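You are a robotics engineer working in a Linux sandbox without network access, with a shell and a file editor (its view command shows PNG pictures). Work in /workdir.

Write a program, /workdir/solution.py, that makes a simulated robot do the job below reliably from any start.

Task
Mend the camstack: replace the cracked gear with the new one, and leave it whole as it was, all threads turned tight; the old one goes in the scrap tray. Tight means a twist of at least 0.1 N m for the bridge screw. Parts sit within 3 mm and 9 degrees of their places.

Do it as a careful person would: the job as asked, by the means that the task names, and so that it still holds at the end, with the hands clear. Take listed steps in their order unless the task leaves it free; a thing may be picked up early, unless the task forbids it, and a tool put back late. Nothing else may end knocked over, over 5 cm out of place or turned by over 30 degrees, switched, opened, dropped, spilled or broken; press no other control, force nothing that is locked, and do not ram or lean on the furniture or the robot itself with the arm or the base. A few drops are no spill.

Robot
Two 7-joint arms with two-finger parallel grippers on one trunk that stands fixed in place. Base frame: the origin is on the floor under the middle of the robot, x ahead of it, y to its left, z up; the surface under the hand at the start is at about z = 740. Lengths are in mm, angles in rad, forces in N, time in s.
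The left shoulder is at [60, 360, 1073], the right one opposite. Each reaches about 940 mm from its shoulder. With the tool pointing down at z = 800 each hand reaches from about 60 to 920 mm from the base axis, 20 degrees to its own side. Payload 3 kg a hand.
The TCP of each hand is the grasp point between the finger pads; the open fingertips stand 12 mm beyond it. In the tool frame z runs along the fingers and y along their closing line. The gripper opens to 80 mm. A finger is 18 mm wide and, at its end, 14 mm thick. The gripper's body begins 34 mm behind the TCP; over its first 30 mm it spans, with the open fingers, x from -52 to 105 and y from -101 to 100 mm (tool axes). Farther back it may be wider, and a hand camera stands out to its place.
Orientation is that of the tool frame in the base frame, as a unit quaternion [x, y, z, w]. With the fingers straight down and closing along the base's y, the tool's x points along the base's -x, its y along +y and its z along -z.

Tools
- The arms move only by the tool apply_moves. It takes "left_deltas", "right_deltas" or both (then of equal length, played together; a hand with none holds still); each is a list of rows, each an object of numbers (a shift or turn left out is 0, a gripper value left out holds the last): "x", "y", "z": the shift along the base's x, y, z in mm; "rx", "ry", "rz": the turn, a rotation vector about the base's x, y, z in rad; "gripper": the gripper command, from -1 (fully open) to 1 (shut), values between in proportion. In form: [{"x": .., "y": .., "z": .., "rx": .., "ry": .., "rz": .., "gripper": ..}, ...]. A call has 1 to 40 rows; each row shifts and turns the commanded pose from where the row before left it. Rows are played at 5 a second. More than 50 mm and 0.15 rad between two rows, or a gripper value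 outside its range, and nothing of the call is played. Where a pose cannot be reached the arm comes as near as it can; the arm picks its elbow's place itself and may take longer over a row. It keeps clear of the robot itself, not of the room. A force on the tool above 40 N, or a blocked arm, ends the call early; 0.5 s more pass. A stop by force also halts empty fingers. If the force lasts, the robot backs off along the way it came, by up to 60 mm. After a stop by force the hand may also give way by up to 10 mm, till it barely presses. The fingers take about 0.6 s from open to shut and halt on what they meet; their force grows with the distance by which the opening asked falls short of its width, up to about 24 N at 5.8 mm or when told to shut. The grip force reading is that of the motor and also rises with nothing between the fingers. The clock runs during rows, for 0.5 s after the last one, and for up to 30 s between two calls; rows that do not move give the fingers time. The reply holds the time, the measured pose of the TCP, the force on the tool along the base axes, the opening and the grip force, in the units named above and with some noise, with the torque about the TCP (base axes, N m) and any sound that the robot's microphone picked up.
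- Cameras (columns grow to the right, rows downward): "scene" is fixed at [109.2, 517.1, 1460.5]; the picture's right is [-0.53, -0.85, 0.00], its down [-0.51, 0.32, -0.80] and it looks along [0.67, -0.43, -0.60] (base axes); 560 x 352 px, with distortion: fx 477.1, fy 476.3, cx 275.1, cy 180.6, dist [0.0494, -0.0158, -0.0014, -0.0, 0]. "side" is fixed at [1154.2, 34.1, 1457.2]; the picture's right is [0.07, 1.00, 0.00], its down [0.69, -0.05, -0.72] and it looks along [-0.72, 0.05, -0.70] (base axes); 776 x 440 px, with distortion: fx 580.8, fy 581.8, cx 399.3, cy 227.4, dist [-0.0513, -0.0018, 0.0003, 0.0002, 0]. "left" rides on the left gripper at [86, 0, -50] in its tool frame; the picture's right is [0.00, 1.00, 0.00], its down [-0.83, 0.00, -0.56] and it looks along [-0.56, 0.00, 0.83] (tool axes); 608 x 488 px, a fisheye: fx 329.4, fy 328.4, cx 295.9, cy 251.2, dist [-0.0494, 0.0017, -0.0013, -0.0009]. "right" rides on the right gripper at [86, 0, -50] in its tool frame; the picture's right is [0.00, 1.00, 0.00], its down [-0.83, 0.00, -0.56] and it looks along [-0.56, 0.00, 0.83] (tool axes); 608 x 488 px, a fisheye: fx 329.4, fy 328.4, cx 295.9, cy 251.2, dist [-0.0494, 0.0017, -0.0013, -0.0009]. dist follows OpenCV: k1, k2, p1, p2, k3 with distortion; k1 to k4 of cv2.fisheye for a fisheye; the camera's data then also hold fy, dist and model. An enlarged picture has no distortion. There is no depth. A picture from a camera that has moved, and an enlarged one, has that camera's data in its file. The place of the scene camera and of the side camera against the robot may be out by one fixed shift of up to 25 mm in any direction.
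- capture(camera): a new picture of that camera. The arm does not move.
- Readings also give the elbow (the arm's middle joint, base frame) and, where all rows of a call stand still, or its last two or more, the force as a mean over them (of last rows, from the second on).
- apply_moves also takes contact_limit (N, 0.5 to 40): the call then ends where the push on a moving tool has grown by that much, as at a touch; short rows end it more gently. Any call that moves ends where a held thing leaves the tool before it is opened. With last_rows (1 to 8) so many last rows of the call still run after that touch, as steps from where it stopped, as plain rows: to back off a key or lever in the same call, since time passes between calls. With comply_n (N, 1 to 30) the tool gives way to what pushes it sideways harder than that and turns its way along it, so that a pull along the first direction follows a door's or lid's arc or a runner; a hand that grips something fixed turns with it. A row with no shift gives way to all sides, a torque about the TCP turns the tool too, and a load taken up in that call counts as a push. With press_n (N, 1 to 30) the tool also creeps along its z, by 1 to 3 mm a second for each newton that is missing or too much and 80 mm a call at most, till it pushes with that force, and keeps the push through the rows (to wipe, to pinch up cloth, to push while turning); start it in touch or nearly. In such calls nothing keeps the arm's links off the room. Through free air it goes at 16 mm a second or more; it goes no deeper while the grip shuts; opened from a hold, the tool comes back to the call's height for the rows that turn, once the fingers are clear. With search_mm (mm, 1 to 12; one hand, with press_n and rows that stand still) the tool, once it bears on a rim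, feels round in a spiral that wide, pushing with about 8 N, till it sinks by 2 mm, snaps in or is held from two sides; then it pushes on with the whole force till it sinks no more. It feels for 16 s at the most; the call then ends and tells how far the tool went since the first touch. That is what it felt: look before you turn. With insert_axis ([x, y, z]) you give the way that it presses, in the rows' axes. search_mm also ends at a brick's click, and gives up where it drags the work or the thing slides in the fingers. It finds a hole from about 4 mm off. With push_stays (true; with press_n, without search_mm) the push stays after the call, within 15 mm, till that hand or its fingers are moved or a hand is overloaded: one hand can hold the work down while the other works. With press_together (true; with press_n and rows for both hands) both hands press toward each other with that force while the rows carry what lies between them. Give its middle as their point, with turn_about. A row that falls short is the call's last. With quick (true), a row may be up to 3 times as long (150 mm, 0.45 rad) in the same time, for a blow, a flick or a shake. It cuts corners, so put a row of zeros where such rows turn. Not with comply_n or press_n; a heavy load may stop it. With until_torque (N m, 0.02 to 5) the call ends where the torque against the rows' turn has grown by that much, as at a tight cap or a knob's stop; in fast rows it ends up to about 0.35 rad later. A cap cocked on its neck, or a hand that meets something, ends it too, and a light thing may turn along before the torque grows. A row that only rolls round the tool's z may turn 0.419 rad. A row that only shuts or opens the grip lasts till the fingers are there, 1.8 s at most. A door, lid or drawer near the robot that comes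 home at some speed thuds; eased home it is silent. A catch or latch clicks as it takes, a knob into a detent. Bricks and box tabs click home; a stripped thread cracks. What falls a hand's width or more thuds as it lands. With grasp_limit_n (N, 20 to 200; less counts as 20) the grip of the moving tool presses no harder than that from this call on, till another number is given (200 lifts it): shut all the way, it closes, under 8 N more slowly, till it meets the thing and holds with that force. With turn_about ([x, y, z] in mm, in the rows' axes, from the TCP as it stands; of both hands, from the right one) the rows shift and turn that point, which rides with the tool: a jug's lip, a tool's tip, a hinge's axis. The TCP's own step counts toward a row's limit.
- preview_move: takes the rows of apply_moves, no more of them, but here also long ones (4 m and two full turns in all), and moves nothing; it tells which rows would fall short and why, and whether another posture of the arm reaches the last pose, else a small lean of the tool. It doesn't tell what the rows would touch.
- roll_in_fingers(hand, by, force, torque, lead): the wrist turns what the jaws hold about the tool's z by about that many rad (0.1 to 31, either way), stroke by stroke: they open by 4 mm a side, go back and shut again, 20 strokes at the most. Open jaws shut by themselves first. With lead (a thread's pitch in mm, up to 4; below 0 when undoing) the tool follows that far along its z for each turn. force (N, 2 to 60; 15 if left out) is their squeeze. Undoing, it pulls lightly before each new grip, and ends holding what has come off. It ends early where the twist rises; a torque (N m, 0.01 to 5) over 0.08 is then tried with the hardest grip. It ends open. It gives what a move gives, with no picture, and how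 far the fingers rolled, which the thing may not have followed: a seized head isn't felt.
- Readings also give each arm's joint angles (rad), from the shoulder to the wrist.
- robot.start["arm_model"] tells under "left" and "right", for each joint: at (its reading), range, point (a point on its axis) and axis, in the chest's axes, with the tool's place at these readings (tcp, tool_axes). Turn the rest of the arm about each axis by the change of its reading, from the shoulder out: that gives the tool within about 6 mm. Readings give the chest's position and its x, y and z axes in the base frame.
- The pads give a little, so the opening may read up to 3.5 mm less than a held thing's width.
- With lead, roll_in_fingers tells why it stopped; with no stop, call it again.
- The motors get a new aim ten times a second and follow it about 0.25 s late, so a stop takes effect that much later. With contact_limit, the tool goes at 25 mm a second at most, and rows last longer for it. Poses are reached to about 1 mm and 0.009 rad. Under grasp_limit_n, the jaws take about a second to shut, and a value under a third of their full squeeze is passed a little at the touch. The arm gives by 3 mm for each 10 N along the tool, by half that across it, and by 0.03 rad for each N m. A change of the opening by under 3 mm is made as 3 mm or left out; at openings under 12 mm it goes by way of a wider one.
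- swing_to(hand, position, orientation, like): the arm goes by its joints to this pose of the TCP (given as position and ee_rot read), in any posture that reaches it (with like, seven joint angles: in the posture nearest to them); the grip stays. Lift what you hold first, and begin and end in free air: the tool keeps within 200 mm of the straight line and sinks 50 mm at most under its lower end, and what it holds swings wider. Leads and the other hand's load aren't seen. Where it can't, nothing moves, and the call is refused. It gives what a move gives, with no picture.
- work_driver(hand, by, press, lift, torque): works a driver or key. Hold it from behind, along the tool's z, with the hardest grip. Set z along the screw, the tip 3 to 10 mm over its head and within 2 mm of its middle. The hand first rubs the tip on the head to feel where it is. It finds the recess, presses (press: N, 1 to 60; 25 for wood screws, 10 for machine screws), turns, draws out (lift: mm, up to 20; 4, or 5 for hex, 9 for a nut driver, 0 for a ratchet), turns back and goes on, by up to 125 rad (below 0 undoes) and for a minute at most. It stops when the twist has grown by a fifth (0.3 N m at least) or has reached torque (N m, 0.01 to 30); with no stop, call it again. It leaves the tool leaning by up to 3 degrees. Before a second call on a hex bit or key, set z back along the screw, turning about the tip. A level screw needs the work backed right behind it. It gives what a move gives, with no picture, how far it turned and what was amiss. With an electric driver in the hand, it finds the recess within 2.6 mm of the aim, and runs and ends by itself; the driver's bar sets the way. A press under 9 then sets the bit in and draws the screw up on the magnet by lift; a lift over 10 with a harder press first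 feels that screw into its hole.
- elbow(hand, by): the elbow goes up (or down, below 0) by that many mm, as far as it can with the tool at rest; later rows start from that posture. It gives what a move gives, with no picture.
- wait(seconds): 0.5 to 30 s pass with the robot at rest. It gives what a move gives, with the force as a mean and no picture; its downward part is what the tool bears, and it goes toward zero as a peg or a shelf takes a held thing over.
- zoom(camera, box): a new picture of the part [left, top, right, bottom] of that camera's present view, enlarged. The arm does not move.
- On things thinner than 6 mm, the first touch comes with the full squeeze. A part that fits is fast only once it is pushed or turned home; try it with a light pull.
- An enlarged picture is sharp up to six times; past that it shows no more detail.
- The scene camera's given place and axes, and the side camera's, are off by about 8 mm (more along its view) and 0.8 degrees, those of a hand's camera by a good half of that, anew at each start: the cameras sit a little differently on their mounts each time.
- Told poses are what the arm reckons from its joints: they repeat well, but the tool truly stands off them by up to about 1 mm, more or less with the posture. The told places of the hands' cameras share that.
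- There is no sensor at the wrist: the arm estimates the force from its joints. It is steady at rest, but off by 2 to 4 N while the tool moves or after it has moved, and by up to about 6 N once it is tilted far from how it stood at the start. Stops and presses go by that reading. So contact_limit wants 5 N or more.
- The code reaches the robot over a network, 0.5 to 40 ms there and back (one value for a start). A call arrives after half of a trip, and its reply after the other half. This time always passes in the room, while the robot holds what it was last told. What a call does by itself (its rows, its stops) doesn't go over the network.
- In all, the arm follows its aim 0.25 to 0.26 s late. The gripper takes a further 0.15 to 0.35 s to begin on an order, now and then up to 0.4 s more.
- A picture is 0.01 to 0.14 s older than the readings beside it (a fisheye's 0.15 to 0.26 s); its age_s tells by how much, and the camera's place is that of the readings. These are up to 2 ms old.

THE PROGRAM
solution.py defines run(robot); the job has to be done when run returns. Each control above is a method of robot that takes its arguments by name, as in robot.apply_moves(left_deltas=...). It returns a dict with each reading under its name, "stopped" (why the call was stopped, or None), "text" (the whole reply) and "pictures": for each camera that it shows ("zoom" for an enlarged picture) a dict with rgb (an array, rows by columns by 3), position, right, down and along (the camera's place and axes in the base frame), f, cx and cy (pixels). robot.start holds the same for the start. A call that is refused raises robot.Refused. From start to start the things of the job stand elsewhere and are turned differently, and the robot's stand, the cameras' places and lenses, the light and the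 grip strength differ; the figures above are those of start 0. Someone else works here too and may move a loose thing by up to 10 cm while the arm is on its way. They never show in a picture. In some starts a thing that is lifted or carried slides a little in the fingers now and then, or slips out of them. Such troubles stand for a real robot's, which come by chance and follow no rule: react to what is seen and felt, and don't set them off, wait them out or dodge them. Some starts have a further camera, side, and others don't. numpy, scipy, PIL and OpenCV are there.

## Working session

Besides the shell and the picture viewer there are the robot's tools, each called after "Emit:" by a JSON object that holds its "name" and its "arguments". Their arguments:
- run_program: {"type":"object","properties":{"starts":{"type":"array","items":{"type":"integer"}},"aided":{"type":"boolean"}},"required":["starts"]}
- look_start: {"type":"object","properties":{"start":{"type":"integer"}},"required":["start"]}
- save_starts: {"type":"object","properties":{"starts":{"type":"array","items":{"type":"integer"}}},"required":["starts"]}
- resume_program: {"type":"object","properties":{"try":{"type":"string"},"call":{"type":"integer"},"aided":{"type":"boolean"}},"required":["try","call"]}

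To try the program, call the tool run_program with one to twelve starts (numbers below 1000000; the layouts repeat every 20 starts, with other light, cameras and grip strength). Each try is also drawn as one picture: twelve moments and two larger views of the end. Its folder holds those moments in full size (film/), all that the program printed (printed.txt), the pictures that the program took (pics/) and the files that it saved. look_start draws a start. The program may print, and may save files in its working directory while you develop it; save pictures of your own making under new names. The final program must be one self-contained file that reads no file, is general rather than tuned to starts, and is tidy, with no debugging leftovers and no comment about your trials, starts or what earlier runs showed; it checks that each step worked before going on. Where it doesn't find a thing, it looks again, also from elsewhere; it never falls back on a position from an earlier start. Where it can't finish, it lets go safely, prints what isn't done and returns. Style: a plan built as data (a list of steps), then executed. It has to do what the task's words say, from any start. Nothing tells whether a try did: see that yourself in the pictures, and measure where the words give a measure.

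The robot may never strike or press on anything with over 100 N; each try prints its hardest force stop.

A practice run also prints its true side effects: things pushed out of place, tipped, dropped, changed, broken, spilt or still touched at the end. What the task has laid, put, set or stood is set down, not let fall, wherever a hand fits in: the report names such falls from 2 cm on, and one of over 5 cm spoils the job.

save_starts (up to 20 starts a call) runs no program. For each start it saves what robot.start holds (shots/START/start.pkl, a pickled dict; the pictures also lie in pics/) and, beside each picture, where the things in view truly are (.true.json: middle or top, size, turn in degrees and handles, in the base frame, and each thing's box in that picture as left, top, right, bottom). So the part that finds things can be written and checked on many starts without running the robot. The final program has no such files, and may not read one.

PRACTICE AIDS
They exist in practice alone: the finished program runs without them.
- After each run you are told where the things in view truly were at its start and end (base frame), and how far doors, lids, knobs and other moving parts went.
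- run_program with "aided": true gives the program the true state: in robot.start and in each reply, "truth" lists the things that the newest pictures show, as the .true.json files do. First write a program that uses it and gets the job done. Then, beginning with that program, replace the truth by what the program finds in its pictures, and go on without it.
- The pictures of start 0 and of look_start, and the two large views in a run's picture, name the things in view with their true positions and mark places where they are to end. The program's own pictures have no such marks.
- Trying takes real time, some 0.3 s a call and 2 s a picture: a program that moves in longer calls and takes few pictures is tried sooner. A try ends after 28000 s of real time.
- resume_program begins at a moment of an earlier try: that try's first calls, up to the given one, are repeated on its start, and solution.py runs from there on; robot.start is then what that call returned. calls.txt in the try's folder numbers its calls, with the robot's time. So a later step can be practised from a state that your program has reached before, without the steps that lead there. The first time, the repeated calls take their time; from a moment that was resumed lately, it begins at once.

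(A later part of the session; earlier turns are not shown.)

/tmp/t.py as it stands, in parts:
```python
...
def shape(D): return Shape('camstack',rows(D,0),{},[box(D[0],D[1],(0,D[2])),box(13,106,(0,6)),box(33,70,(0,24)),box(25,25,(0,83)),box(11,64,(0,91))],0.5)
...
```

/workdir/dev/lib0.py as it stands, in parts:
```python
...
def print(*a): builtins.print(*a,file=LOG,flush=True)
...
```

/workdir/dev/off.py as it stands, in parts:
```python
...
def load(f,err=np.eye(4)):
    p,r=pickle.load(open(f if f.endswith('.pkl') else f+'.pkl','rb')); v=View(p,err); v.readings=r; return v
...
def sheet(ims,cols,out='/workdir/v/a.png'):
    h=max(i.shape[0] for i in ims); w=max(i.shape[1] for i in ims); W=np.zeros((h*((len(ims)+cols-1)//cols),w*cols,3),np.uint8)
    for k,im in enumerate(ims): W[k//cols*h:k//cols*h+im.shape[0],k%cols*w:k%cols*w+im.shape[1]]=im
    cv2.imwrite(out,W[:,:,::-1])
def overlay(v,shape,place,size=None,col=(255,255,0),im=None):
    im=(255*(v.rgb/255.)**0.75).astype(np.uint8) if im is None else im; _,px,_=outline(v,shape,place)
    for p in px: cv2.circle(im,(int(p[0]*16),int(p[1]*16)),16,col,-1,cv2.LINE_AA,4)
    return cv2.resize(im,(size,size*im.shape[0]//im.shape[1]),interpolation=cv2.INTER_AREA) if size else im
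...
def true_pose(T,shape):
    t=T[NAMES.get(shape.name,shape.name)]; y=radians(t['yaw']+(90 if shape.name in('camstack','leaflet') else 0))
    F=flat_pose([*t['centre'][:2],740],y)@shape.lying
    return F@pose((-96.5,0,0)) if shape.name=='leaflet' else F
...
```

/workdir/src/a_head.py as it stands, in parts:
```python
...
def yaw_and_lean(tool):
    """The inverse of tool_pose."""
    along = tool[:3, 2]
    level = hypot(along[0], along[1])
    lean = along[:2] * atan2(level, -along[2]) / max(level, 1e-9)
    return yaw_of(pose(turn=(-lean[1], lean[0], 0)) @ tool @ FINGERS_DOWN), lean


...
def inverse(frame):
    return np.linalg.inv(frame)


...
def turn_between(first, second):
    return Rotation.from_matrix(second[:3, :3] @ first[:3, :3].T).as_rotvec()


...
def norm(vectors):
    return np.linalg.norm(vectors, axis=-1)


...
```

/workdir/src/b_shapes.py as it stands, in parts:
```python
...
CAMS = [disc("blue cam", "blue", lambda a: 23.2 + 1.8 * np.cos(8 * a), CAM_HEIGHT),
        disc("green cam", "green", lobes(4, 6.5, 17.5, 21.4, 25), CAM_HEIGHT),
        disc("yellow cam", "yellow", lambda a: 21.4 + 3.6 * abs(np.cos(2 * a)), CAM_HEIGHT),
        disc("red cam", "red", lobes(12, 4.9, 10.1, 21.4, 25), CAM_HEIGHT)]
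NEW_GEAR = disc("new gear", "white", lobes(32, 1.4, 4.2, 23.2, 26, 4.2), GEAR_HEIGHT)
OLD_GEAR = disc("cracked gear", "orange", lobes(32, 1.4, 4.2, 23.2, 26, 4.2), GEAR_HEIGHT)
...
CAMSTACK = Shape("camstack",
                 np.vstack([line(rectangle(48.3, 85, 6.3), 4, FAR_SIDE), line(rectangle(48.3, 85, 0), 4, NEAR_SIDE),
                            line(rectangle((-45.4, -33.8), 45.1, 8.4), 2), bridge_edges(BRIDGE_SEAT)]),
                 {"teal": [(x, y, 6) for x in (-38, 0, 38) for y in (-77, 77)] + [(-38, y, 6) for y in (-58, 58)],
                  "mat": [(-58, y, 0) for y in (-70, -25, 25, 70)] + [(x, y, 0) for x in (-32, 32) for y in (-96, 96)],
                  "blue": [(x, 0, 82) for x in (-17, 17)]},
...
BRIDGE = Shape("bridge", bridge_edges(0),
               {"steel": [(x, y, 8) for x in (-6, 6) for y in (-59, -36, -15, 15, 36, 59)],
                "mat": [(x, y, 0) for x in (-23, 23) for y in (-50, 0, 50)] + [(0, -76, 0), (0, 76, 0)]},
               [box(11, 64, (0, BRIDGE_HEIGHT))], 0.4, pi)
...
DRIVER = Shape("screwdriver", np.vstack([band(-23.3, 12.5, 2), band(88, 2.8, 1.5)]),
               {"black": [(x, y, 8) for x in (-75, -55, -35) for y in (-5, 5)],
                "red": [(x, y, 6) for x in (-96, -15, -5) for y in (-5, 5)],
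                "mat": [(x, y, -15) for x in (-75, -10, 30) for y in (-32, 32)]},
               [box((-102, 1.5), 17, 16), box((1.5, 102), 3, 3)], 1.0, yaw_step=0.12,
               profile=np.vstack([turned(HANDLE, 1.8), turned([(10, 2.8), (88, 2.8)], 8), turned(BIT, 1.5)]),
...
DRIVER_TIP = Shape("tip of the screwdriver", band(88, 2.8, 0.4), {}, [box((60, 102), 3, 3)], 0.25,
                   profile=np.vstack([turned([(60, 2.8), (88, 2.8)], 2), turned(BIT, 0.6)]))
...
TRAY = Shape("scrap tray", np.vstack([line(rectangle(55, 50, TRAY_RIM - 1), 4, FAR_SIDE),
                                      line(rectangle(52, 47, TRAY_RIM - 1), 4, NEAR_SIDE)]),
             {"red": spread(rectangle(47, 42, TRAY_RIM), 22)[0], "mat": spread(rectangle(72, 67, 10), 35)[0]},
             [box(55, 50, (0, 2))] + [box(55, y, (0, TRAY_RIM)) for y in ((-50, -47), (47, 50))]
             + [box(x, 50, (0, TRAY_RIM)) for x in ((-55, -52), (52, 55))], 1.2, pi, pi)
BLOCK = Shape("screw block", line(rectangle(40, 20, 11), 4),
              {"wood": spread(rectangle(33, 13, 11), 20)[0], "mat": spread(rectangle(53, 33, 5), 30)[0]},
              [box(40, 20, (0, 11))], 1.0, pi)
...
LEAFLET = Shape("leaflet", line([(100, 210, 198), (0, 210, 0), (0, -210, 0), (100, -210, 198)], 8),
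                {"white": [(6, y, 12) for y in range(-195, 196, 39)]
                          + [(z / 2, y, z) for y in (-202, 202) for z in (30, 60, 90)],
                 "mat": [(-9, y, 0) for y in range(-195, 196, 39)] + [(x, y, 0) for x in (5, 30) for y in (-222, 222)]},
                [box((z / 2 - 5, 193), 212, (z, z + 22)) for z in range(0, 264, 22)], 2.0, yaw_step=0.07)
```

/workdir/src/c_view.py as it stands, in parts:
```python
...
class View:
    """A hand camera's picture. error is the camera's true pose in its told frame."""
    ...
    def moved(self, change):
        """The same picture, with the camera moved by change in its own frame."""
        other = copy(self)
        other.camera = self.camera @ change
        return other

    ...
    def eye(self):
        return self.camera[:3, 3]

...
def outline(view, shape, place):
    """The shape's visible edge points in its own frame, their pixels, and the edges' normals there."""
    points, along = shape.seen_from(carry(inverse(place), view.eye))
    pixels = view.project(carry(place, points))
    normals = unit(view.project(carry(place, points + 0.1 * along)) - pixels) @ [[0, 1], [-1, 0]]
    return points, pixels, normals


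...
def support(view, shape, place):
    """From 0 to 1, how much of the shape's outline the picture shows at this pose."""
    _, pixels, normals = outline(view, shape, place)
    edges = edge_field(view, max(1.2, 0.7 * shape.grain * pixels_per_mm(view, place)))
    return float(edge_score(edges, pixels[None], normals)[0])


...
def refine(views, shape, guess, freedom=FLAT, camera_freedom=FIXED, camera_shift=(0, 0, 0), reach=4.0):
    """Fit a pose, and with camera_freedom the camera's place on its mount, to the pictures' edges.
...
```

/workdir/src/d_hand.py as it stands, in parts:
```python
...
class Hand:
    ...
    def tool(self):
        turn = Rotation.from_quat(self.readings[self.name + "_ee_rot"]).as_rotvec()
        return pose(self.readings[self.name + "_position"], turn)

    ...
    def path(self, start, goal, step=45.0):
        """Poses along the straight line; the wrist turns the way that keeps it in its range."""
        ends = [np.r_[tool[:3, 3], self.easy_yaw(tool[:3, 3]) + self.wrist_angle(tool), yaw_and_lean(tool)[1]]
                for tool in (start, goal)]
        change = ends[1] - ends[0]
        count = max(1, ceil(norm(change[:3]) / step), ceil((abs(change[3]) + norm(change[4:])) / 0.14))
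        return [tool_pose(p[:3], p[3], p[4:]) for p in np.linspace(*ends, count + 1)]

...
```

```bash
cd /workdir; cat >> dev/off.py <<'E'
SHAPES={x.name:x for x in (*CAMS,NEW_GEAR,OLD_GEAR,CAMSTACK,BRIDGE,DRIVER,DRIVER_TIP,TRAY,BLOCK,LEAFLET)}
def vload(d,n):
    r=pickle.load(open(f'{d}/v{n:03d}.pkl','rb')); p=r['picture']; p['rgb']=cv2.imdecode(p['jpg'],1); v=View(p,r['error']); v.tool=r['tool']; v.truth=r['truth']; v.hand=r['hand']
    f=f'{d}/i{n:03d}.pkl'; v.fit=pickle.load(open(f,'rb')) if os.path.exists(f) else None
    return v
def vshow(d,n,size=400,plain=False):
    v=vload(d,n); im=(255*(v.rgb/255.)**0.75).astype(np.uint8)
    if v.fit and not plain: im=overlay(v,SHAPES[v.fit['shape']],v.fit['place'],im=im)
    im=cv2.resize(im,(size,size*im.shape[0]//im.shape[1]),interpolation=cv2.INTER_AREA); cv2.putText(im,f"{d.split('start')[-1]}:{n}",(3,14),0,0.5,(0,255,255),1); return im
E
cat > dev/s.py <<'E'
# s.py run cols size start:n[p] ...
exec(open('/workdir/dev/off.py').read())
run,cols,size=sys.argv[1],int(sys.argv[2]),int(sys.argv[3])
sheet([vshow(f"/workdir/runs/{run}_start{a.split(':')[0]}",int(a.split(':')[1].rstrip('p')),size,a.endswith('p')) for a in sys.argv[4:]],cols)
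E
python3 dev/s.py 023 3 430 2:35 3:46p 3:51 4:44 4:45 4:31; for n in 2 3 12; do grep -A3 'picked w 21' runs/023_start$n/log.txt | grep -v ' mv ' ; grep 'inspect bridge.*in tool' runs/023_start$n/log.txt; grep -E 'work_driver|roll_in|feel|calibration' runs/023_start$n/log.txt | cut -c1-220; done
```

```text
   picked w 21.3
    v028 l inspect bridge 0.83 OK (560.1 179.8 776.9 y-1.5) moved [ 0.6  0.3 -2.9] [-0.6 -0.1 -0.8] T[560.0, 181.0, 784.0] y-91 t0 in tool [-0.   0.2 17.1]
    calibration (729.0 50.4 740.0 y-0.8) [-0.57 -5.95 -3.79] [-0.52 -0.39  0.68] [0.79, 0.66, 0.75, 0.68] T[730.0, 50.0, 827.0] y-90 t0
    feel 0.10
    calibration (729.0 50.4 740.1 y-0.8) [-0.55 -5.86 -3.87] [-0.51 -0.4   0.68] [0.79, 0.66, 0.75, 0.68] T[730.0, 50.0, 827.0] y-90 t0
    calibration (730.9 50.1 740.1 y0.3) [-4.64  3.81  6.23] [-0.24  0.23 -0.04] [0.73, 0.74, 0.75] T[730.0, 50.0, 827.0] y-90 t0
    feel -2.96
  #62 work_driver {'hand': 'left', 'by': -3, 'press': 10, 'lift': 4, 'torque': 1.0} t 159.4 (729.6 102.8 1003.1 y-109.1 l1.0) w 31.8 | None | ['turned: -2.967']
    feel 0.49
  #75 work_driver {'hand': 'left', 'by': -3, 'press': 10, 'lift': 4, 'torque': 1.0} t 205.2 (728.6 -1.6 1003.0 y-110.0 l0.9) w 31.8 | None | ['turned: -2.985']
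    feel 0.30
  #92 roll_in_fingers {'hand': 'left', 'by': -31, 'force': 25, 'lead': -1.0} t 308.9 (729.8 103.1 847.3 y94.9 l0.2) w 17.1 | None | ['fingers rolled: -15.359', 'strokes: 6']
    feel 2.90
  #102 roll_in_fingers {'hand': 'left', 'by': -31, 'force': 25, 'lead': -1.0} t 374.1 (730.1 102.5 854.7 y94.8 l0.2) w 9.1 | it has come off its thread and is still held | ['fingers rolled: -12.217', 'strokes: 5']
    feel 0.50
  #113 roll_in_fingers {'hand': 'left', 'by': -31, 'force': 25, 'lead': -1.0} t 456.8 (730.0 -1.7 847.4 y77.4 l0.9) w 17.1 | None | ['fingers rolled: -15.184', 'strokes: 6']
    feel 3.00
  #123 roll_in_fingers {'hand': 'left', 'by': -31, 'force': 25, 'lead': -1.0} t 521.7 (729.5 -2.2 854.7 y77.2 l0.2) w 9.1 | it has come off its thread and is still held | ['fingers rolled: -12.043', 'strokes: 5']
   picked w 21.5
    v039 l inspect bridge 0.76 OK (520.8 180.0 779.6 y-0.1) moved [ 1.  -0.4 -0.4] [-0.1 -0.3 -0. ] T[520.0, 181.0, 784.0] y-90 t0 in tool [-0.3  0.7 15.8]
    calibration (680.2 49.7 740.0 y-0.2) [ 1.33 -4.95  5.76] [ 0.16 -0.31  0.46] [0.73, 0.66, 0.68, 0.68] T[680.0, 50.0, 827.0] y-90 t0
    feel 0.10
    calibration (680.2 49.8 740.1 y-0.2) [ 1.17 -4.93  5.52] [ 0.14 -0.27  0.44] [0.73, 0.67, 0.68, 0.68] T[680.0, 50.0, 827.0] y-90 t0
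    calibration (680.7 50.1 740.1 y0.1) [-3.36 -1.81 -3.82] [-0.21  0.63 -0.02] [0.74, 0.75, 0.77] T[680.0, 50.0, 827.0] y-90 t0
    feel 2.87
  #97 work_driver {'hand': 'left', 'by': -3, 'press': 10, 'lift': 4, 'torque': 1.0} t 213.4 (681.5 103.4 1003.7 y-110.4 l1.0) w 32.2 | None | ['turned: -2.985']
    feel 3.32
  #110 work_driver {'hand': 'left', 'by': -3, 'press': 10, 'lift': 4, 'torque': 1.0} t 258.7 (679.2 -1.0 1003.0 y-111.9 l0.3) w 32.2 | None | ['turned: -2.985']
    feel 0.10
  #128 roll_in_fingers {'hand': 'left', 'by': -31, 'force': 25, 'lead': -1.0} t 363.1 (679.9 102.4 847.2 y102.3 l0.3) w 16.2 | None | ['fingers rolled: -15.533', 'strokes: 6']
    feel 2.90
  #138 roll_in_fingers {'hand': 'left', 'by': -31, 'force': 25, 'lead': -1.0} t 427.9 (680.2 102.7 854.3 y102.7 l0.4) w 9.2 | it has come off its thread and is still held | ['fingers rolled: -12.392', 'strokes: 5']
    feel 0.40
  #149 roll_in_fingers {'hand': 'left', 'by': -31, 'force': 25, 'lead': -1.0} t 509.7 (680.2 -1.1 847.8 y85.1 l0.7) w 17.2 | None | ['fingers rolled: -15.359', 'strokes: 6']
    feel 2.90
  #159 roll_in_fingers {'hand': 'left', 'by': -31, 'force': 25, 'lead': -1.0} t 572.9 (680.5 -1.2 854.2 y85.7 l0.5) w 9.8 | it has come off its thread and is still held | ['fingers rolled: -12.217', 'strokes: 5']
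   picked w 21.3
    v031 l inspect bridge 0.81 OK (559.1 179.5 776.4 y-0.9) moved [-0.7 -0.3 -3.4] [ 0.6 -0.6 -0.2] T[560.0, 182.0, 784.0] y-90 t1 in tool [-0.5 -1.  17.9]
    calibration (728.4 48.9 740.0 y-0.7) [ 0.97 -0.25  7.12] [-0.31 -0.42  0.58] [0.77, 0.68, 0.76, 0.7] T[730.0, 50.0, 827.0] y-90 t0
    feel -0.20
    calibration (728.3 48.9 739.8 y-0.8) [ 1.01 -0.36  7.42] [-0.3  -0.47  0.65] [0.77, 0.67, 0.76, 0.7] T[730.0, 50.0, 827.0] y-90 t0
    calibration (731.6 50.2 739.8 y-0.3) [-2.37  4.39  1.47] [ 0.05  0.73 -0.15] [0.73, 0.72, 0.78] T[730.0, 50.0, 827.0] y-90 t0
    feel 1.12
  #62 work_driver {'hand': 'left', 'by': -3, 'press': 10, 'lift': 4, 'torque': 1.0} t 161.9 (730.2 101.3 1003.1 y-109.1 l1.4) w 32.1 | None | ['turned: -2.985']
    feel 1.04
  #75 work_driver {'hand': 'left', 'by': -3, 'press': 10, 'lift': 4, 'torque': 1.0} t 206.4 (728.6 -2.7 1002.8 y-110.0 l1.3) w 31.9 | None | ['turned: -2.985']
    feel 0.50
  #92 roll_in_fingers {'hand': 'left', 'by': -31, 'force': 25, 'lead': -1.0} t 311.3 (730.0 101.1 846.6 y94.5 l0.2) w 17.2 | None | ['fingers rolled: -15.359', 'strokes: 6']
    feel 2.80
  #102 roll_in_fingers {'hand': 'left', 'by': -31, 'force': 25, 'lead': -1.0} t 377.3 (730.1 101.1 853.0 y94.5 l0.3) w 9.9 | it has come off its thread and is still held | ['fingers rolled: -12.217', 'strokes: 5']
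    feel 0.40
  #113 roll_in_fingers {'hand': 'left', 'by': -31, 'force': 25, 'lead': -1.0} t 460.9 (729.6 -2.5 845.2 y77.2 l0.2) w 16.7 | None | ['fingers rolled: -15.184', 'strokes: 6']
    feel 2.80
  #123 roll_in_fingers {'hand': 'left', 'by': -31, 'force': 25, 'lead': -1.0} t 525.4 (729.1 -2.7 853.5 y77.4 l0.4) w 9.0 | it has come off its thread and is still held | ['fingers rolled: -12.043', 'strokes: 5']
```

View /workdir/v/a.png

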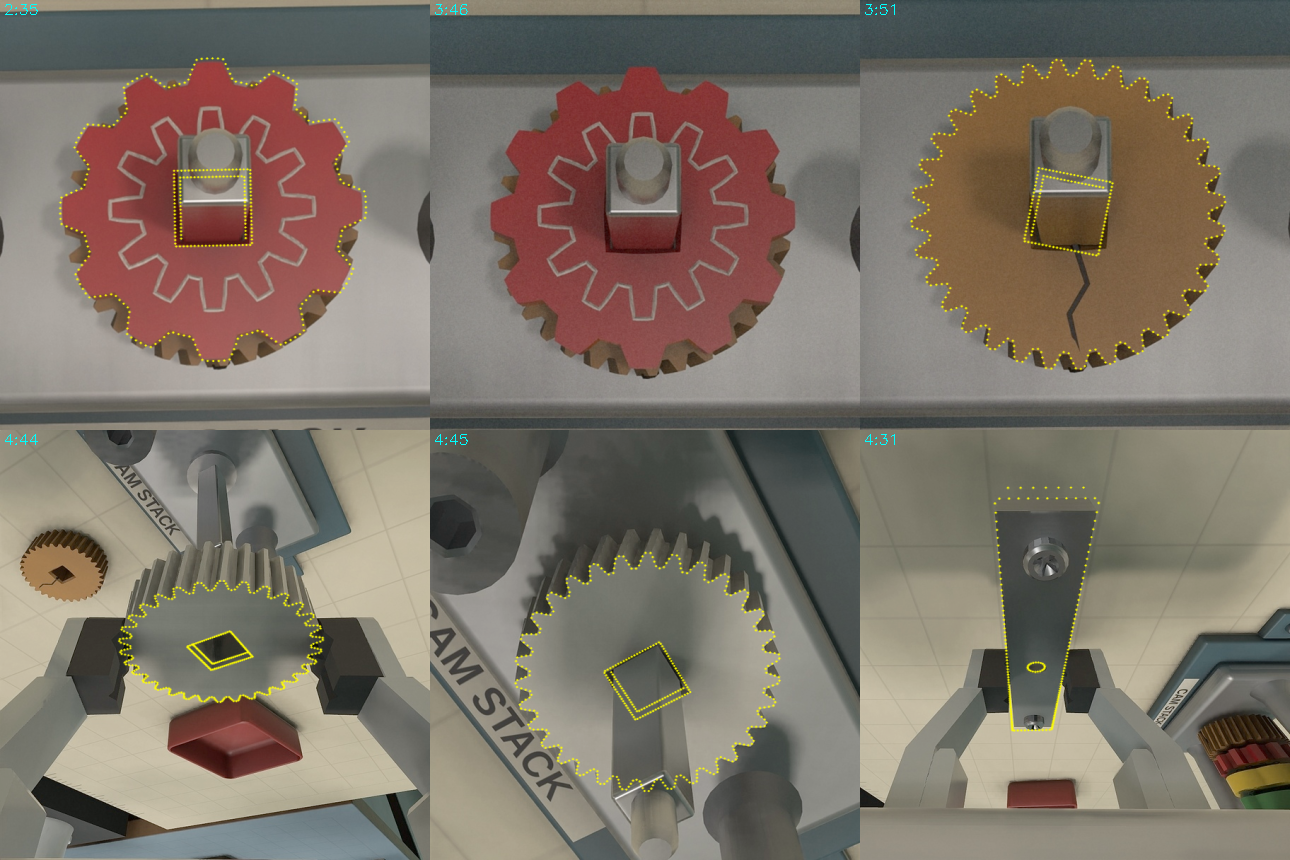

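```bash
cd /workdir; python3 dev/s.py 023 3 430 2:28 12:31 4:59 4:22 4:23 4:78; cat dev/t2.py; ls runs/021_start0 2>/dev/null; ls -d runs/021*
```

```text
exec(open('/workdir/dev/off.py').read())
C=pickle.load(open('/workdir/v/cal.pkl','rb')); ims=[]
for d in RUNS:
    T=truth(d); G=true_pose(T,DRIVER); _,e,_,er=C[d]
    v=load(f'{d}/driver',er); p=refine([v],DRIVER,search(v,DRIVER,G,12,0.12))[0]
    print(d[-7:],(inverse(G)@p)[:2,3],err(p,G,DRIVER)[3].round(1),'%.2f'%support(v,DRIVER,p),end=' | ')
    for shape in (LEAFLET,BLOCK):
        if shape.name not in T: continue
        G=true_pose(T,shape); v=load(f'{d}/sl',e)
        pl=grid(np.arange(440,1000,6),np.arange(-480,520,6),740)
        sc,g=candidates(v,mat_of(v),shape,pl,np.arange(-0.5,0.5,0.07) if shape is LEAFLET else np.arange(0,pi,.17),1)[0]
        p=refine([v],shape,search(v,shape,g,20,0.1))[0]
        print('%.2f'%sc,err(p,G,shape)[[0,1,3]],'%.2f'%support(v,shape,p),end=' ')
    print()
for s,d in ((11,'runs/022_start11'),(10,'runs/022_start10')):
    _,e,_,er=C[f'/workdir/runs/021_start{s}']
    for tag in ('grip','up','ho','back','up2','lover','lheld'):
        left=tag[0]=='l'; v=load(f'{d}/{tag}',e if left else er); r=v.readings
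        tl=lambda n: pose(r[n+'_position'],Rotation.from_quat(r[n+'_ee_rot']).as_rotvec())
        if tag=='lheld': tool=tl('left'); g=tool@pose((0,0,68),(0,-pi/2,0))
        else: tool=tl('right'); g=tool@inverse(pose((20,0,0 if s==11 else 5.4))@FINGERS_DOWN)
        p=g
        for rr in (6,3): p=refine([v],DRIVER,p,(5,5,8,0,0.1,0.1),reach=rr)[0]
        q=inverse(tool)@p; print(s,tag,'origin',q[:3,3],'axis deg',np.degrees(q[:3,0]),'tip',carry(q,(102,0,0)),'%.2f'%support(v,DRIVER,p))
        if tag in('ho','lover','lheld'): ims.append(overlay(v,DRIVER,p))
sheet(ims,3)
runs/021_start10
runs/021_start11
runs/021_start13
runs/021_start15
runs/021_start16
runs/021_start21
runs/021_start23
runs/021_start26
runs/021_start34
runs/021_start37
runs/021_start39
runs/021_start8
```

View /workdir/v/a.png

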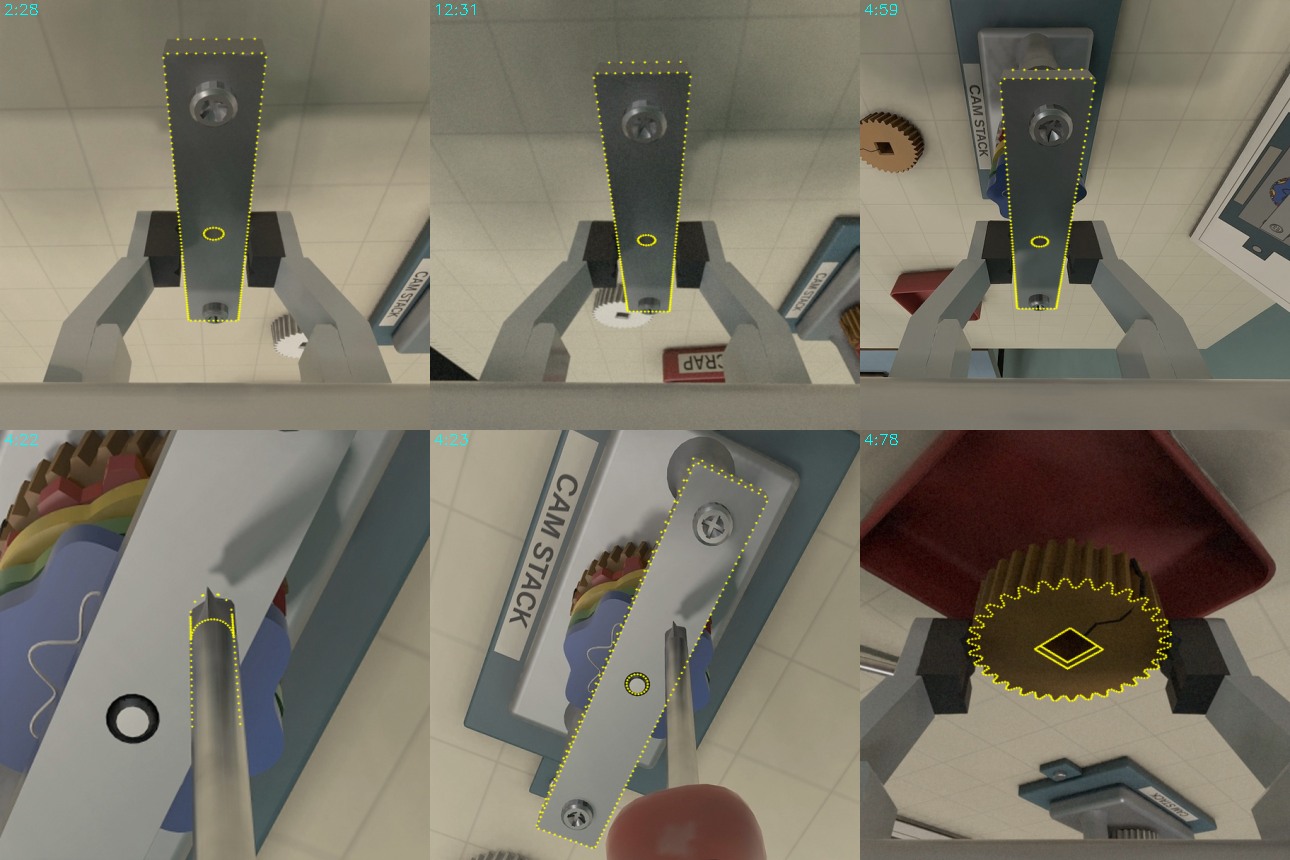

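```bash
cd /workdir; for n in 2 12 3; do grep -E 'inspect.*(OK)' runs/023_start$n/log.txt | cut -c1-200 | sed -n '7,40p'; echo; done
```

```text
    v017 r inspect screwdriver 0.75 OK (796.7 -228.0 753.7 y119.7) moved [ 8.1 -1.   0.1] [-0.   0.1  1.3] T[794.0, -227.0, 755.0] y120 t0
    v019 r inspect screwdriver 0.59 OK (562.9 -17.0 969.1 y76.1) moved [-0.5  2.4  0.4] [ 0.  -0.8  0. ] T[561.0, -19.0, 966.0] y-170 t86 in tool [20.4 -1.6  2.6]
    v020 l inspect screwdriver 0.77 OK (730.2 74.6 960.7 y-63.1) moved [ 0.9 -0.4 -2.7] [-1.4 -1.2  0. ] T[731.0, 73.0, 964.0] y-68 t86 in tool [-0.6  0.2 70.7]
    v021 l inspect tip of the screwdriver 0.66 OK (727.6 80.1 940.5 y-53.7) moved [-0.7  2.   0. ] [0. 0. 0.] 
    v022 l inspect bridge 0.72 OK (730.3 48.2 823.1 y-0.8) moved [ 1.3 -2.2  0. ] [0.  0.  0.1] T[730.0, 50.0, 827.0] y-90 t0
    v023 l inspect screwdriver 0.78 OK (727.2 27.9 964.4 y-73.5) moved [-0.7  1.8  0.7] [ 0.5  0.3 -0. ] T[728.0, 25.0, 964.0] y-77 t87 in tool [ 1.4  0.1 67. ]
    v024 l inspect tip of the screwdriver 0.72 OK (727.7 25.3 941.7 y-50.6) moved [0.3 0.1 0. ] [0. 0. 0.] 
    v025 l inspect bridge 0.78 OK (730.8 47.6 823.1 y-0.8) moved [ 1.8 -2.8  0. ] [ 0.  0. -0.] T[730.0, 50.0, 827.0] y-90 t0
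    v026 l inspect screwdriver 0.78 OK (562.4 -17.5 971.7 y38.0) moved [ 0.  -0.8  0.7] [ 0.1 -0.1 -0. ] T[559.0, -18.0, 971.0] y-173 t88 in tool [ 1.2  0.8 66.8]
    v027 l inspect bridge 0.81 OK (730.0 48.5 823.1 y-0.7) moved [ 1.1 -1.9  0. ] [0.  0.  0.1] T[730.0, 50.0, 827.0] y-90 t0
    v028 l inspect bridge 0.83 OK (560.1 179.8 776.9 y-1.5) moved [ 0.6  0.3 -2.9] [-0.6 -0.1 -0.8] T[560.0, 181.0, 784.0] y-91 t0 in tool [-0.   0.2 17.1]
    v029 l inspect blue cam 0.60 OK (729.9 49.4 811.1 y-0.2) moved [ 1. -1.  0.] [0.  0.  0.7] T[730.0, 50.0, 816.0] y-90 t0
    v030 l inspect blue cam 0.81 OK (640.6 199.1 776.9 y-1.1) moved [ 0.  -0.4 -2.4] [-0.6 -0.  -1. ] T[640.0, 201.0, 785.0] y-90 t0 in tool [-0.5  0.2 16.8]
    v031 l inspect green cam 0.67 OK (730.5 49.8 800.1 y-0.6) moved [ 1.6 -0.6  0. ] [0.  0.  0.2] T[730.0, 50.0, 806.0] y-90 t0
    v032 l inspect green cam 0.85 OK (479.4 178.4 777.9 y-0.9) moved [-0.3 -1.  -2.5] [-0.4  0.  -0.2] T[479.0, 180.0, 786.0] y-90 t0 in tool [-0.3  0.  16.8]
    v033 l inspect yellow cam 0.63 OK (729.6 49.1 789.1 y-0.7) moved [ 0.6 -1.3  0. ] [0.  0.  0.1] T[730.0, 50.0, 794.0] y-90 t0
    v034 l inspect yellow cam 0.84 OK (619.9 300.0 777.3 y-0.8) moved [ 0.6  0.2 -2.3] [-0.5 -0.1 -0.1] T[620.0, 301.0, 785.0] y-90 t0 in tool [ 0.7  0.1 16.5]

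    v017 r inspect screwdriver 0.76 OK (750.4 -217.2 753.3 y94.0) moved [ 5.7 -4.7  0. ] [-0.   0.   0.7] T[749.0, -214.0, 755.0] y95 t0
    v019 r inspect screwdriver 0.72 OK (560.0 -16.0 968.5 y168.8) moved [-1.5  2.4 -0.8] [ 0.1  0.3 -0. ] T[560.0, -19.0, 967.0] y-161 t87 in tool [19.7 -2.8  2.2]
    v021 l inspect screwdriver 0.72 OK (729.2 77.2 963.9 y-16.4) moved [0.2 1.5 1.5] [-0.2 -1.3  0. ] T[732.0, 75.0, 964.0] y-56 t87 in tool [ 1.5 -0.3 66.5]
    v022 l inspect tip of the screwdriver 0.73 OK (726.8 75.5 940.0 y-14.7) moved [ 0.2 -0.3  0. ] [0. 0. 0.] 
    v023 l inspect bridge 0.68 OK (730.0 48.3 822.8 y-0.6) moved [ 1.7 -0.6  0. ] [0.  0.  0.2] T[730.0, 50.0, 827.0] y-90 t0
    v025 l inspect screwdriver 0.77 OK (724.6 24.1 963.8 y-10.4) moved [-0.3  0.4  1.2] [0.2 0.4 0. ] T[727.0, 22.0, 963.0] y-59 t87 in tool [ 2.  -0.5 66.5]
    v026 l inspect tip of the screwdriver 0.74 OK (728.1 23.7 940.1 y-5.6) moved [0.9 0.1 0. ] [0. 0. 0.] 
    v027 l inspect bridge 0.81 OK (730.7 46.4 822.8 y-0.7) moved [ 2.3 -2.5  0. ] [0.  0.  0.1] T[730.0, 50.0, 827.0] y-90 t0
    v029 l inspect screwdriver 0.75 OK (562.4 -15.6 970.1 y-8.8) moved [ 1.2 -0.6  1.1] [ 0.3 -0.8  0. ] T[559.0, -16.0, 969.0] y-165 t88 in tool [ 2.8  0.5 66.4]
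    v030 l inspect bridge 0.70 OK (729.4 48.4 822.8 y-0.7) moved [ 1.1 -0.5  0. ] [0.  0.  0.1] T[730.0, 50.0, 827.0] y-90 t0
    v031 l inspect bridge 0.81 OK (559.1 179.5 776.4 y-0.9) moved [-0.7 -0.3 -3.4] [ 0.6 -0.6 -0.2] T[560.0, 182.0, 784.0] y-90 t1 in tool [-0.5 -1.  17.9]
    v032 l inspect blue cam 0.68 OK (729.6 48.8 810.8 y-1.0) moved [ 1.3 -0.1  0. ] [ 0.   0.  -0.2] T[730.0, 50.0, 816.0] y-90 t0
    v033 l inspect blue cam 0.52 OK (640.8 202.9 779.2 y-1.4) moved [-0.3  3.2 -0.7] [ 1.1  0.  -0.3] T[641.0, 201.0, 786.0] y-90 t0 in tool [ 3.  -0.2 14.4]
    v034 l inspect green cam 0.72 OK (729.2 47.9 799.8 y-0.7) moved [ 0.9 -1.   0. ] [0.  0.  0.1] T[730.0, 50.0, 806.0] y-90 t0
    v035 l inspect green cam 0.72 OK (479.5 180.5 777.2 y-0.7) moved [-0.4  0.5 -2.9] [-0.5 -0.3 -0. ] T[481.0, 182.0, 785.0] y-90 t0 in tool [ 0.5 -0.9 17.1]
    v036 l inspect yellow cam 0.62 OK (729.3 48.8 788.8 y-2.7) moved [ 1.  -0.1  0. ] [ 0.   0.  -1.9] T[730.0, 50.0, 795.0] y-90 t0
    v037 l inspect yellow cam 0.78 OK (618.8 299.5 776.9 y-0.5) moved [-0.7  0.  -2.7] [-0.4 -0.3  2.2] T[620.0, 301.0, 785.0] y-90 t0 in tool [-0.5 -0.9 16.8]

    v018 r inspect new gear 0.84 OK (747.6 -123.3 740.1 y22.2) moved [2.6 2.5 0. ] [0.  0.  0.2] T[747.0, -124.0, 747.0] y112 t0
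    v021 l inspect new gear 0.77 OK (828.1 -169.6 740.1 y21.9) moved [-1.9  5.4  0. ] [ 0.   0.  -0.3] T[829.0, -166.0, 747.0] y112 t0
    v022 r inspect new gear 0.78 OK (829.8 -166.5 740.1 y22.2) moved [1.8 3.2 0. ] [0.  0.  0.3] T[829.0, -166.0, 747.0] y112 t0
    v025 r inspect screwdriver 0.85 OK (718.1 -299.6 753.6 y64.2) moved [ 1.9 -2.2  0. ] [0. 0. 0.] T[718.0, -297.0, 755.0] y65 t0
    v027 r inspect screwdriver 0.72 OK (560.0 -18.5 969.6 y10.9) moved [-0.6  2.3  0.2] [ 0.5 -0.4  0. ] T[558.0, -21.0, 967.0] y-160 t87 in tool [20.3 -1.6  1.9]
    v029 l inspect screwdriver 0.70 OK (682.1 76.6 966.7 y-44.6) moved [0.4 2.2 3.3] [-0.5 -0.8  0. ] T[683.0, 72.0, 964.0] y-64 t86 in tool [ 2.3  0.3 64.7]
    v030 l inspect tip of the screwdriver 0.69 OK (680.5 75.3 940.5 y-84.6) moved [ 1.1 -0.8 -0. ] [0. 0. 0.] 
    v031 l inspect bridge 0.75 OK (679.9 49.9 823.1 y-0.2) moved [-0.3  0.2  0. ] [ 0.   0.  -0.1] T[680.0, 50.0, 827.0] y-90 t0
    v033 l inspect screwdriver 0.70 OK (679.1 23.2 966.8 y-77.5) moved [ 0.1 -0.7  3.2] [-0.4  0.  -0. ] T[680.0, 19.0, 964.0] y-73 t86 in tool [ 1.6  0.2 64.4]
    v034 l inspect tip of the screwdriver 0.59 OK (679.8 23.8 940.9 y-76.9) moved [ 0.8 -1.1  0. ] [0. 0. 0.] 
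    v035 l inspect bridge 0.82 OK (680.5 49.9 823.1 y-0.2) moved [0.3 0.1 0. ] [ 0.   0.  -0.1] T[680.0, 50.0, 827.0] y-90 t0
    v037 l inspect screwdriver 0.73 OK (561.4 -18.3 973.1 y-52.9) moved [ 0.9 -0.9  2.7] [-0.1 -0.1 -0. ] T[557.0, -19.0, 971.0] y-156 t87 in tool [ 2.1  1.4 65. ]
    v038 l inspect bridge 0.80 OK (680.3 49.8 823.1 y-0.1) moved [ 0.1 -0.   0. ] [0.  0.  0.1] T[680.0, 50.0, 827.0] y-90 t0
    v039 l inspect bridge 0.76 OK (520.8 180.0 779.6 y-0.1) moved [ 1.  -0.4 -0.4] [-0.1 -0.3 -0. ] T[520.0, 181.0, 784.0] y-90 t0 in tool [-0.3  0.7 15.8]
    v040 l inspect blue cam 0.79 OK (680.7 49.2 811.1 y-0.2) moved [ 0.6 -0.6  0. ] [ 0.  0. -0.] T[680.0, 50.0, 816.0] y-90 t0
    v041 l inspect blue cam 0.75 OK (599.6 200.3 780.6 y-0.2) moved [0.2 0.2 0. ] [ 0.3  0.2 -0.1] T[599.0, 201.0, 786.0] y-90 t0 in tool [ 0.4  0.8 14.1]
    v042 l inspect green cam 0.74 OK (680.3 48.3 800.1 y-0.3) moved [ 0.1 -1.5  0. ] [ 0.   0.  -0.1] T[680.0, 50.0, 805.0] y-90 t0
    v043 l inspect green cam 0.54 OK (460.3 302.1 781.2 y2.1) moved [0.3 2.4 0.8] [ 0.5 -1.6  2.4] T[460.0, 302.0, 786.0] y-90 t1 in tool [ 2.5  0.  14.2]
    v044 l inspect yellow cam 0.77 OK (680.4 49.1 789.1 y-0.3) moved [ 0.2 -0.7  0. ] [ 0.   0.  -0.2] T[680.0, 50.0, 795.0] y-90 t0
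    v045 l inspect yellow cam 0.77 OK (560.8 320.7 779.8 y-0.2) moved [ 0.6  0.3 -0. ] [ 0.3 -0.   0.2] T[560.0, 322.0, 785.0] y-90 t0 in tool [ 1.1  0.5 14.9]
    v046 l inspect red cam 0.70 OK (680.3 48.8 778.1 y-0.0) moved [ 0.1 -1.   0. ] [0.  0.  0.1] T[680.0, 50.0, 784.0] y-90 t0
    v047 l inspect red cam 0.67 OK (680.4 49.1 778.1 y0.1) moved [0.2 0.3 0. ] [0.  0.  0.1] T[680.0, 50.0, 784.0] y-90 t0
    v048 l inspect red cam 0.70 OK (680.2 48.6 778.1 y-0.0) moved [-0.3 -0.5  0. ] [ 0.   0.  -0.1] T[680.0, 50.0, 784.0] y-90 t0
    v049 l inspect red cam 0.69 OK (680.2 48.9 778.1 y0.0) moved [-0.   0.3  0. ] [0. 0. 0.] T[680.0, 50.0, 784.0] y-90 t0
    v050 l inspect red cam 0.88 OK (680.0 279.0 779.8 y-0.2) moved [ 0.1 -0.4  0.2] [ 0.1 -0.6 -0.2] T[680.0, 280.0, 785.0] y-90 t0 in tool [-4.2  1.5 16. ]
    v051 l inspect cracked gear 0.67 OK (680.5 49.9 764.1 y-11.7) moved [0.3 0.1 0. ] [  0.    0.  -11.6] T[680.0, 51.0, 771.0] y-90 t0
    v052 l inspect cracked gear 0.63 OK (680.3 49.2 764.1 y-23.0) moved [-0.2 -0.7  0. ] [  0.    0.  -11.3] T[680.0, 50.0, 771.0] y-90 t0
```

```bash
cd /workdir; cat > dev/t5.py <<'E'
exec(open('/workdir/dev/off.py').read())
MT=np.array([[0,1,0],[-0.83,0,-0.56],[-0.56,0,0.83]])
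for n in (2,12,3,4):
    d=f'/workdir/runs/023_start{n}'; V=[vload(d,k) for k in (3,4,5,6)]; e=vload(d,12)
    E=[vload(d,k) for k in range(10,13)]; E=[v for v in E if v.hand=='left'][-1]; err0=inverse(E.told)@E.camera
    T={t['name']:t for t in V[0].truth}; G=true_pose(T,CAMSTACK)
    print('start',n,'used',(MT.T@err0[:3,3]).round(2),np.degrees(MT.T@turn_between(np.eye(4),err0)))
    for v in V:
        w=v.moved(err0); p=refine([w],CAMSTACK,G,(10,10,10,.05,.05,.05),reach=8)[0]
        C=G@inverse(p)@w.camera  # true camera from the picture
        M=inverse(v.told)@C
        y,l=yaw_and_lean(v.tool)
        print('   tool',v.tool[:3,3].round(0),round(np.degrees(y)),'l%.0f'%np.degrees(norm(l)),'err in tool axes',MT.T@M[:3,3],np.degrees(MT.T@turn_between(np.eye(4),M)),'%.2f'%support(w,CAMSTACK,p), v.picture.get('age_s'),v.picture.get('model'),v.rgb.shape)
E
python3 dev/t5.py; python3 dev/s.py 023 2 600 2:3 2:4 2:5 2:6
```

```text
start 2 used [ 7.04 -0.55  0.07] [-0.06 -0.51  0.79]
   tool [719. 114. 954.] 14 l0 err in tool axes [11.65 -0.49 -0.06] [ 0.55 -1.55 -0.07] 0.84 0.173 None (608, 608, 3)
   tool [684.  43. 911.] -72 l0 err in tool axes [ 7.08 -6.36 -1.43] [-1.86 -0.22 -0.11] 0.75 0.179 None (608, 608, 3)
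   tool [720. 124. 940.] -65 l0 err in tool axes [ 8.06 -5.44 -1.39] [-1.14 -0.8   0.12] 0.78 0.2 None (608, 608, 3)
   tool [694.  93. 930.] -148 l0 err in tool axes [ 7.55  0.37 -1.29] [ 0.46 -0.52  0.09] 0.66 0.183 None (608, 608, 3)
start 12 used [-3.85  1.01  6.36] [ 0.02 -0.3   0.8 ]
   tool [715. 108. 956.] 14 l0 err in tool axes [-0.15  2.26  4.4 ] [ 0.6  -1.18 -0.01] 0.84 0.172 None (608, 608, 3)
   tool [680.  39. 910.] -72 l0 err in tool axes [-4.62  3.22  0.92] [1.   0.84 0.02] 0.67 0.202 None (608, 608, 3)
   tool [715. 120. 941.] -66 l0 err in tool axes [-1.46 -1.47  5.37] [-0.81 -0.63  0.23] 0.80 0.191 None (608, 608, 3)
   tool [689.  89. 929.] -148 l0 err in tool axes [-2.47  0.52  5.94] [ 0.22 -0.29  0.1 ] 0.70 0.177 None (608, 608, 3)
start 3 used [1.   1.17 7.34] [-0.03  0.14  0.52]
   tool [672. 102. 955.] 12 l0 err in tool axes [-0.34 -1.3   7.26] [-0.65  0.57  0.2 ] 0.71 0.196 None (608, 608, 3)
   tool [637.  34. 910.] -74 l0 err in tool axes [0.52 0.93 6.7 ] [0.14 0.27 0.34] 0.67 0.192 None (608, 608, 3)
   tool [671. 113. 940.] -67 l0 err in tool axes [ 1.28 -0.1   7.72] [-0.21  0.02  0.33] 0.72 0.172 None (608, 608, 3)
   tool [647.  84. 930.] -150 l0 err in tool axes [1.1  0.96 6.95] [0.17 0.16 0.42] 0.70 0.168 None (608, 608, 3)
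start 4 used [-7.68 -4.55  4.93] [0.33 0.17 0.34]
   tool [661. 166. 954.] 17 l0 err in tool axes [-7.99 -5.06  3.45] [0.09 0.29 0.37] 0.74 0.215 None (608, 608, 3)
   tool [626.  96. 911.] -70 l0 err in tool axes [-7.7  -3.1   4.47] [0.68 0.33 0.37] 0.70 0.218 None (608, 608, 3)
   tool [662. 176. 940.] -62 l0 err in tool axes [-7.93 -2.75  7.99] [ 0.75 -0.06  0.28] 0.73 0.224 None (608, 608, 3)
   tool [636. 146. 930.] -145 l0 err in tool axes [-9.36  0.4   6.14] [1.58 0.54 0.51] 0.68 0.217 None (608, 608, 3)
```

View /workdir/v/a.png

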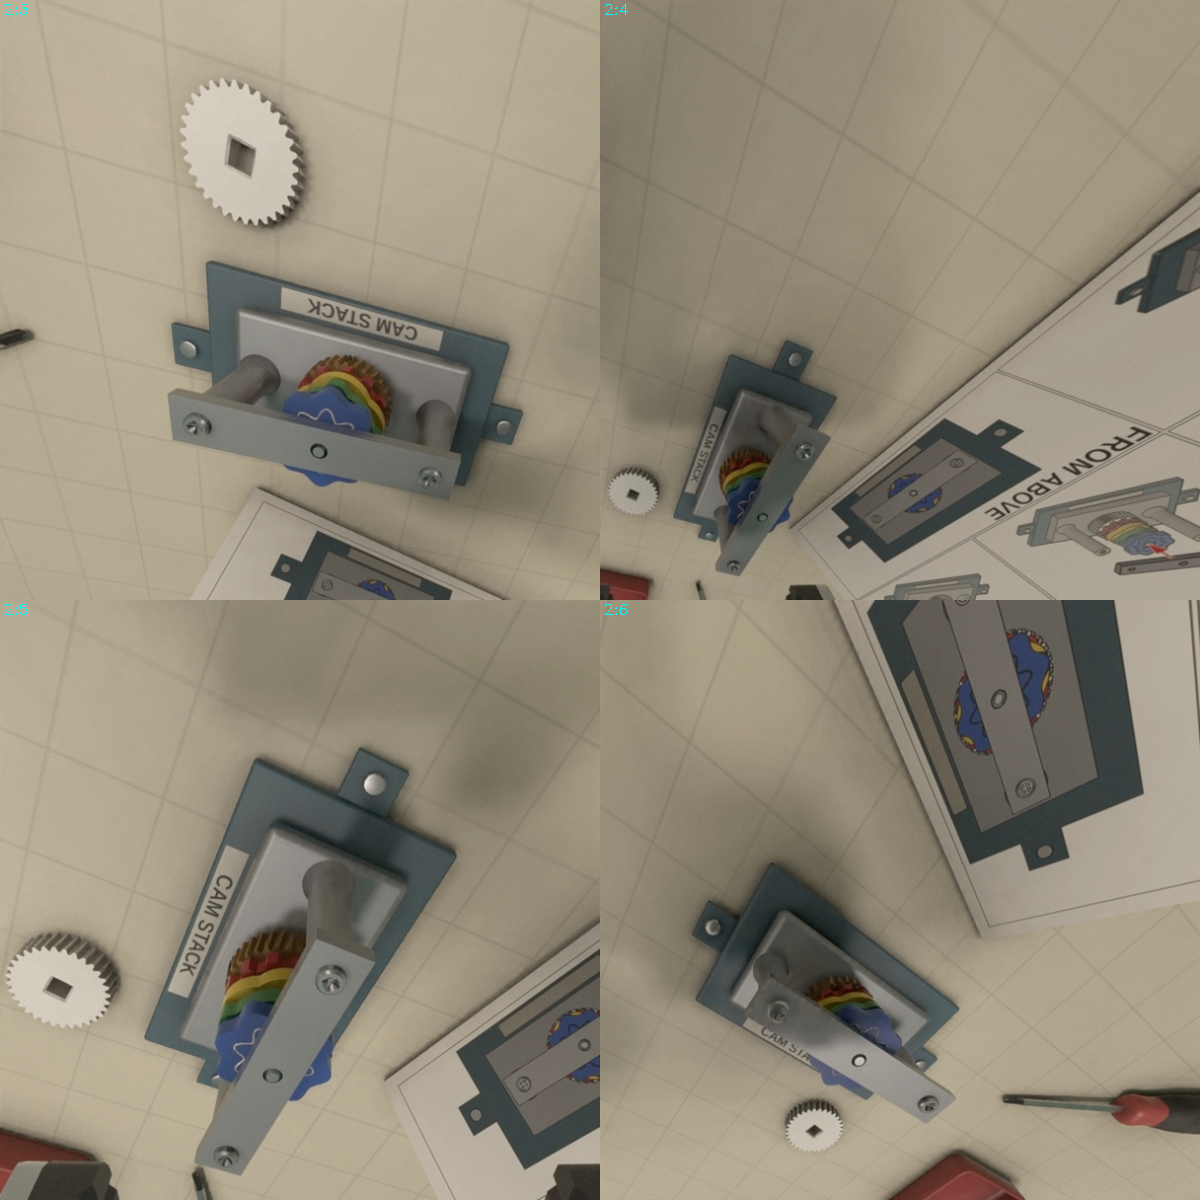

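```bash
cd /workdir; grep -h leaflet runs/023_start{2,12}/log.txt | cut -c1-200; cat > dev/t6.py <<'E'
exec(open('/workdir/dev/off.py').read())
ims=[]
for n,ks in ((2,(3,5)),(4,(3,5))):
    d=f'/workdir/runs/023_start{n}'
    E=[vload(d,k) for k in range(10,13)]; E=[v for v in E if v.hand=='left'][-1]; err0=inverse(E.told)@E.camera
    for k in ks:
        v=vload(d,k); T={t['name']:t for t in v.truth}; G=true_pose(T,CAMSTACK)
        w=v.moved(err0); p=refine([w],CAMSTACK,G,(10,10,10,.05,.05,.05),reach=8)[0]
        px=outline(w,CAMSTACK,p)[1]; lo=np.maximum(px.min(0)-15,0).astype(int); hi=(px.max(0)+15).astype(int)
        s=800/(hi-lo).max(); im=(255*(w.rgb/255.)**0.75).astype(np.uint8)[lo[1]:hi[1],lo[0]:hi[0]]; im=cv2.resize(im,None,fx=s,fy=s,interpolation=cv2.INTER_CUBIC)
        for q in (px-lo+0.5)*s-0.5: cv2.circle(im,(int(q[0]*16),int(q[1]*16)),16,(255,255,0),-1,cv2.LINE_AA,4)
        ims.append(im)
sheet(ims,2)
E
python3 dev/t6.py
```

```text
    v011 l inspect leaflet 0.75 OK (882.7 193.6 740.1 y-21.0) moved [7.7 8.6 0. ] [ 0.  0. -5.] 
    v011 l inspect leaflet 0.81 OK (895.0 -52.2 739.8 y7.6) moved [-5.  -2.2  0. ] [0.  0.  3.6] 
```

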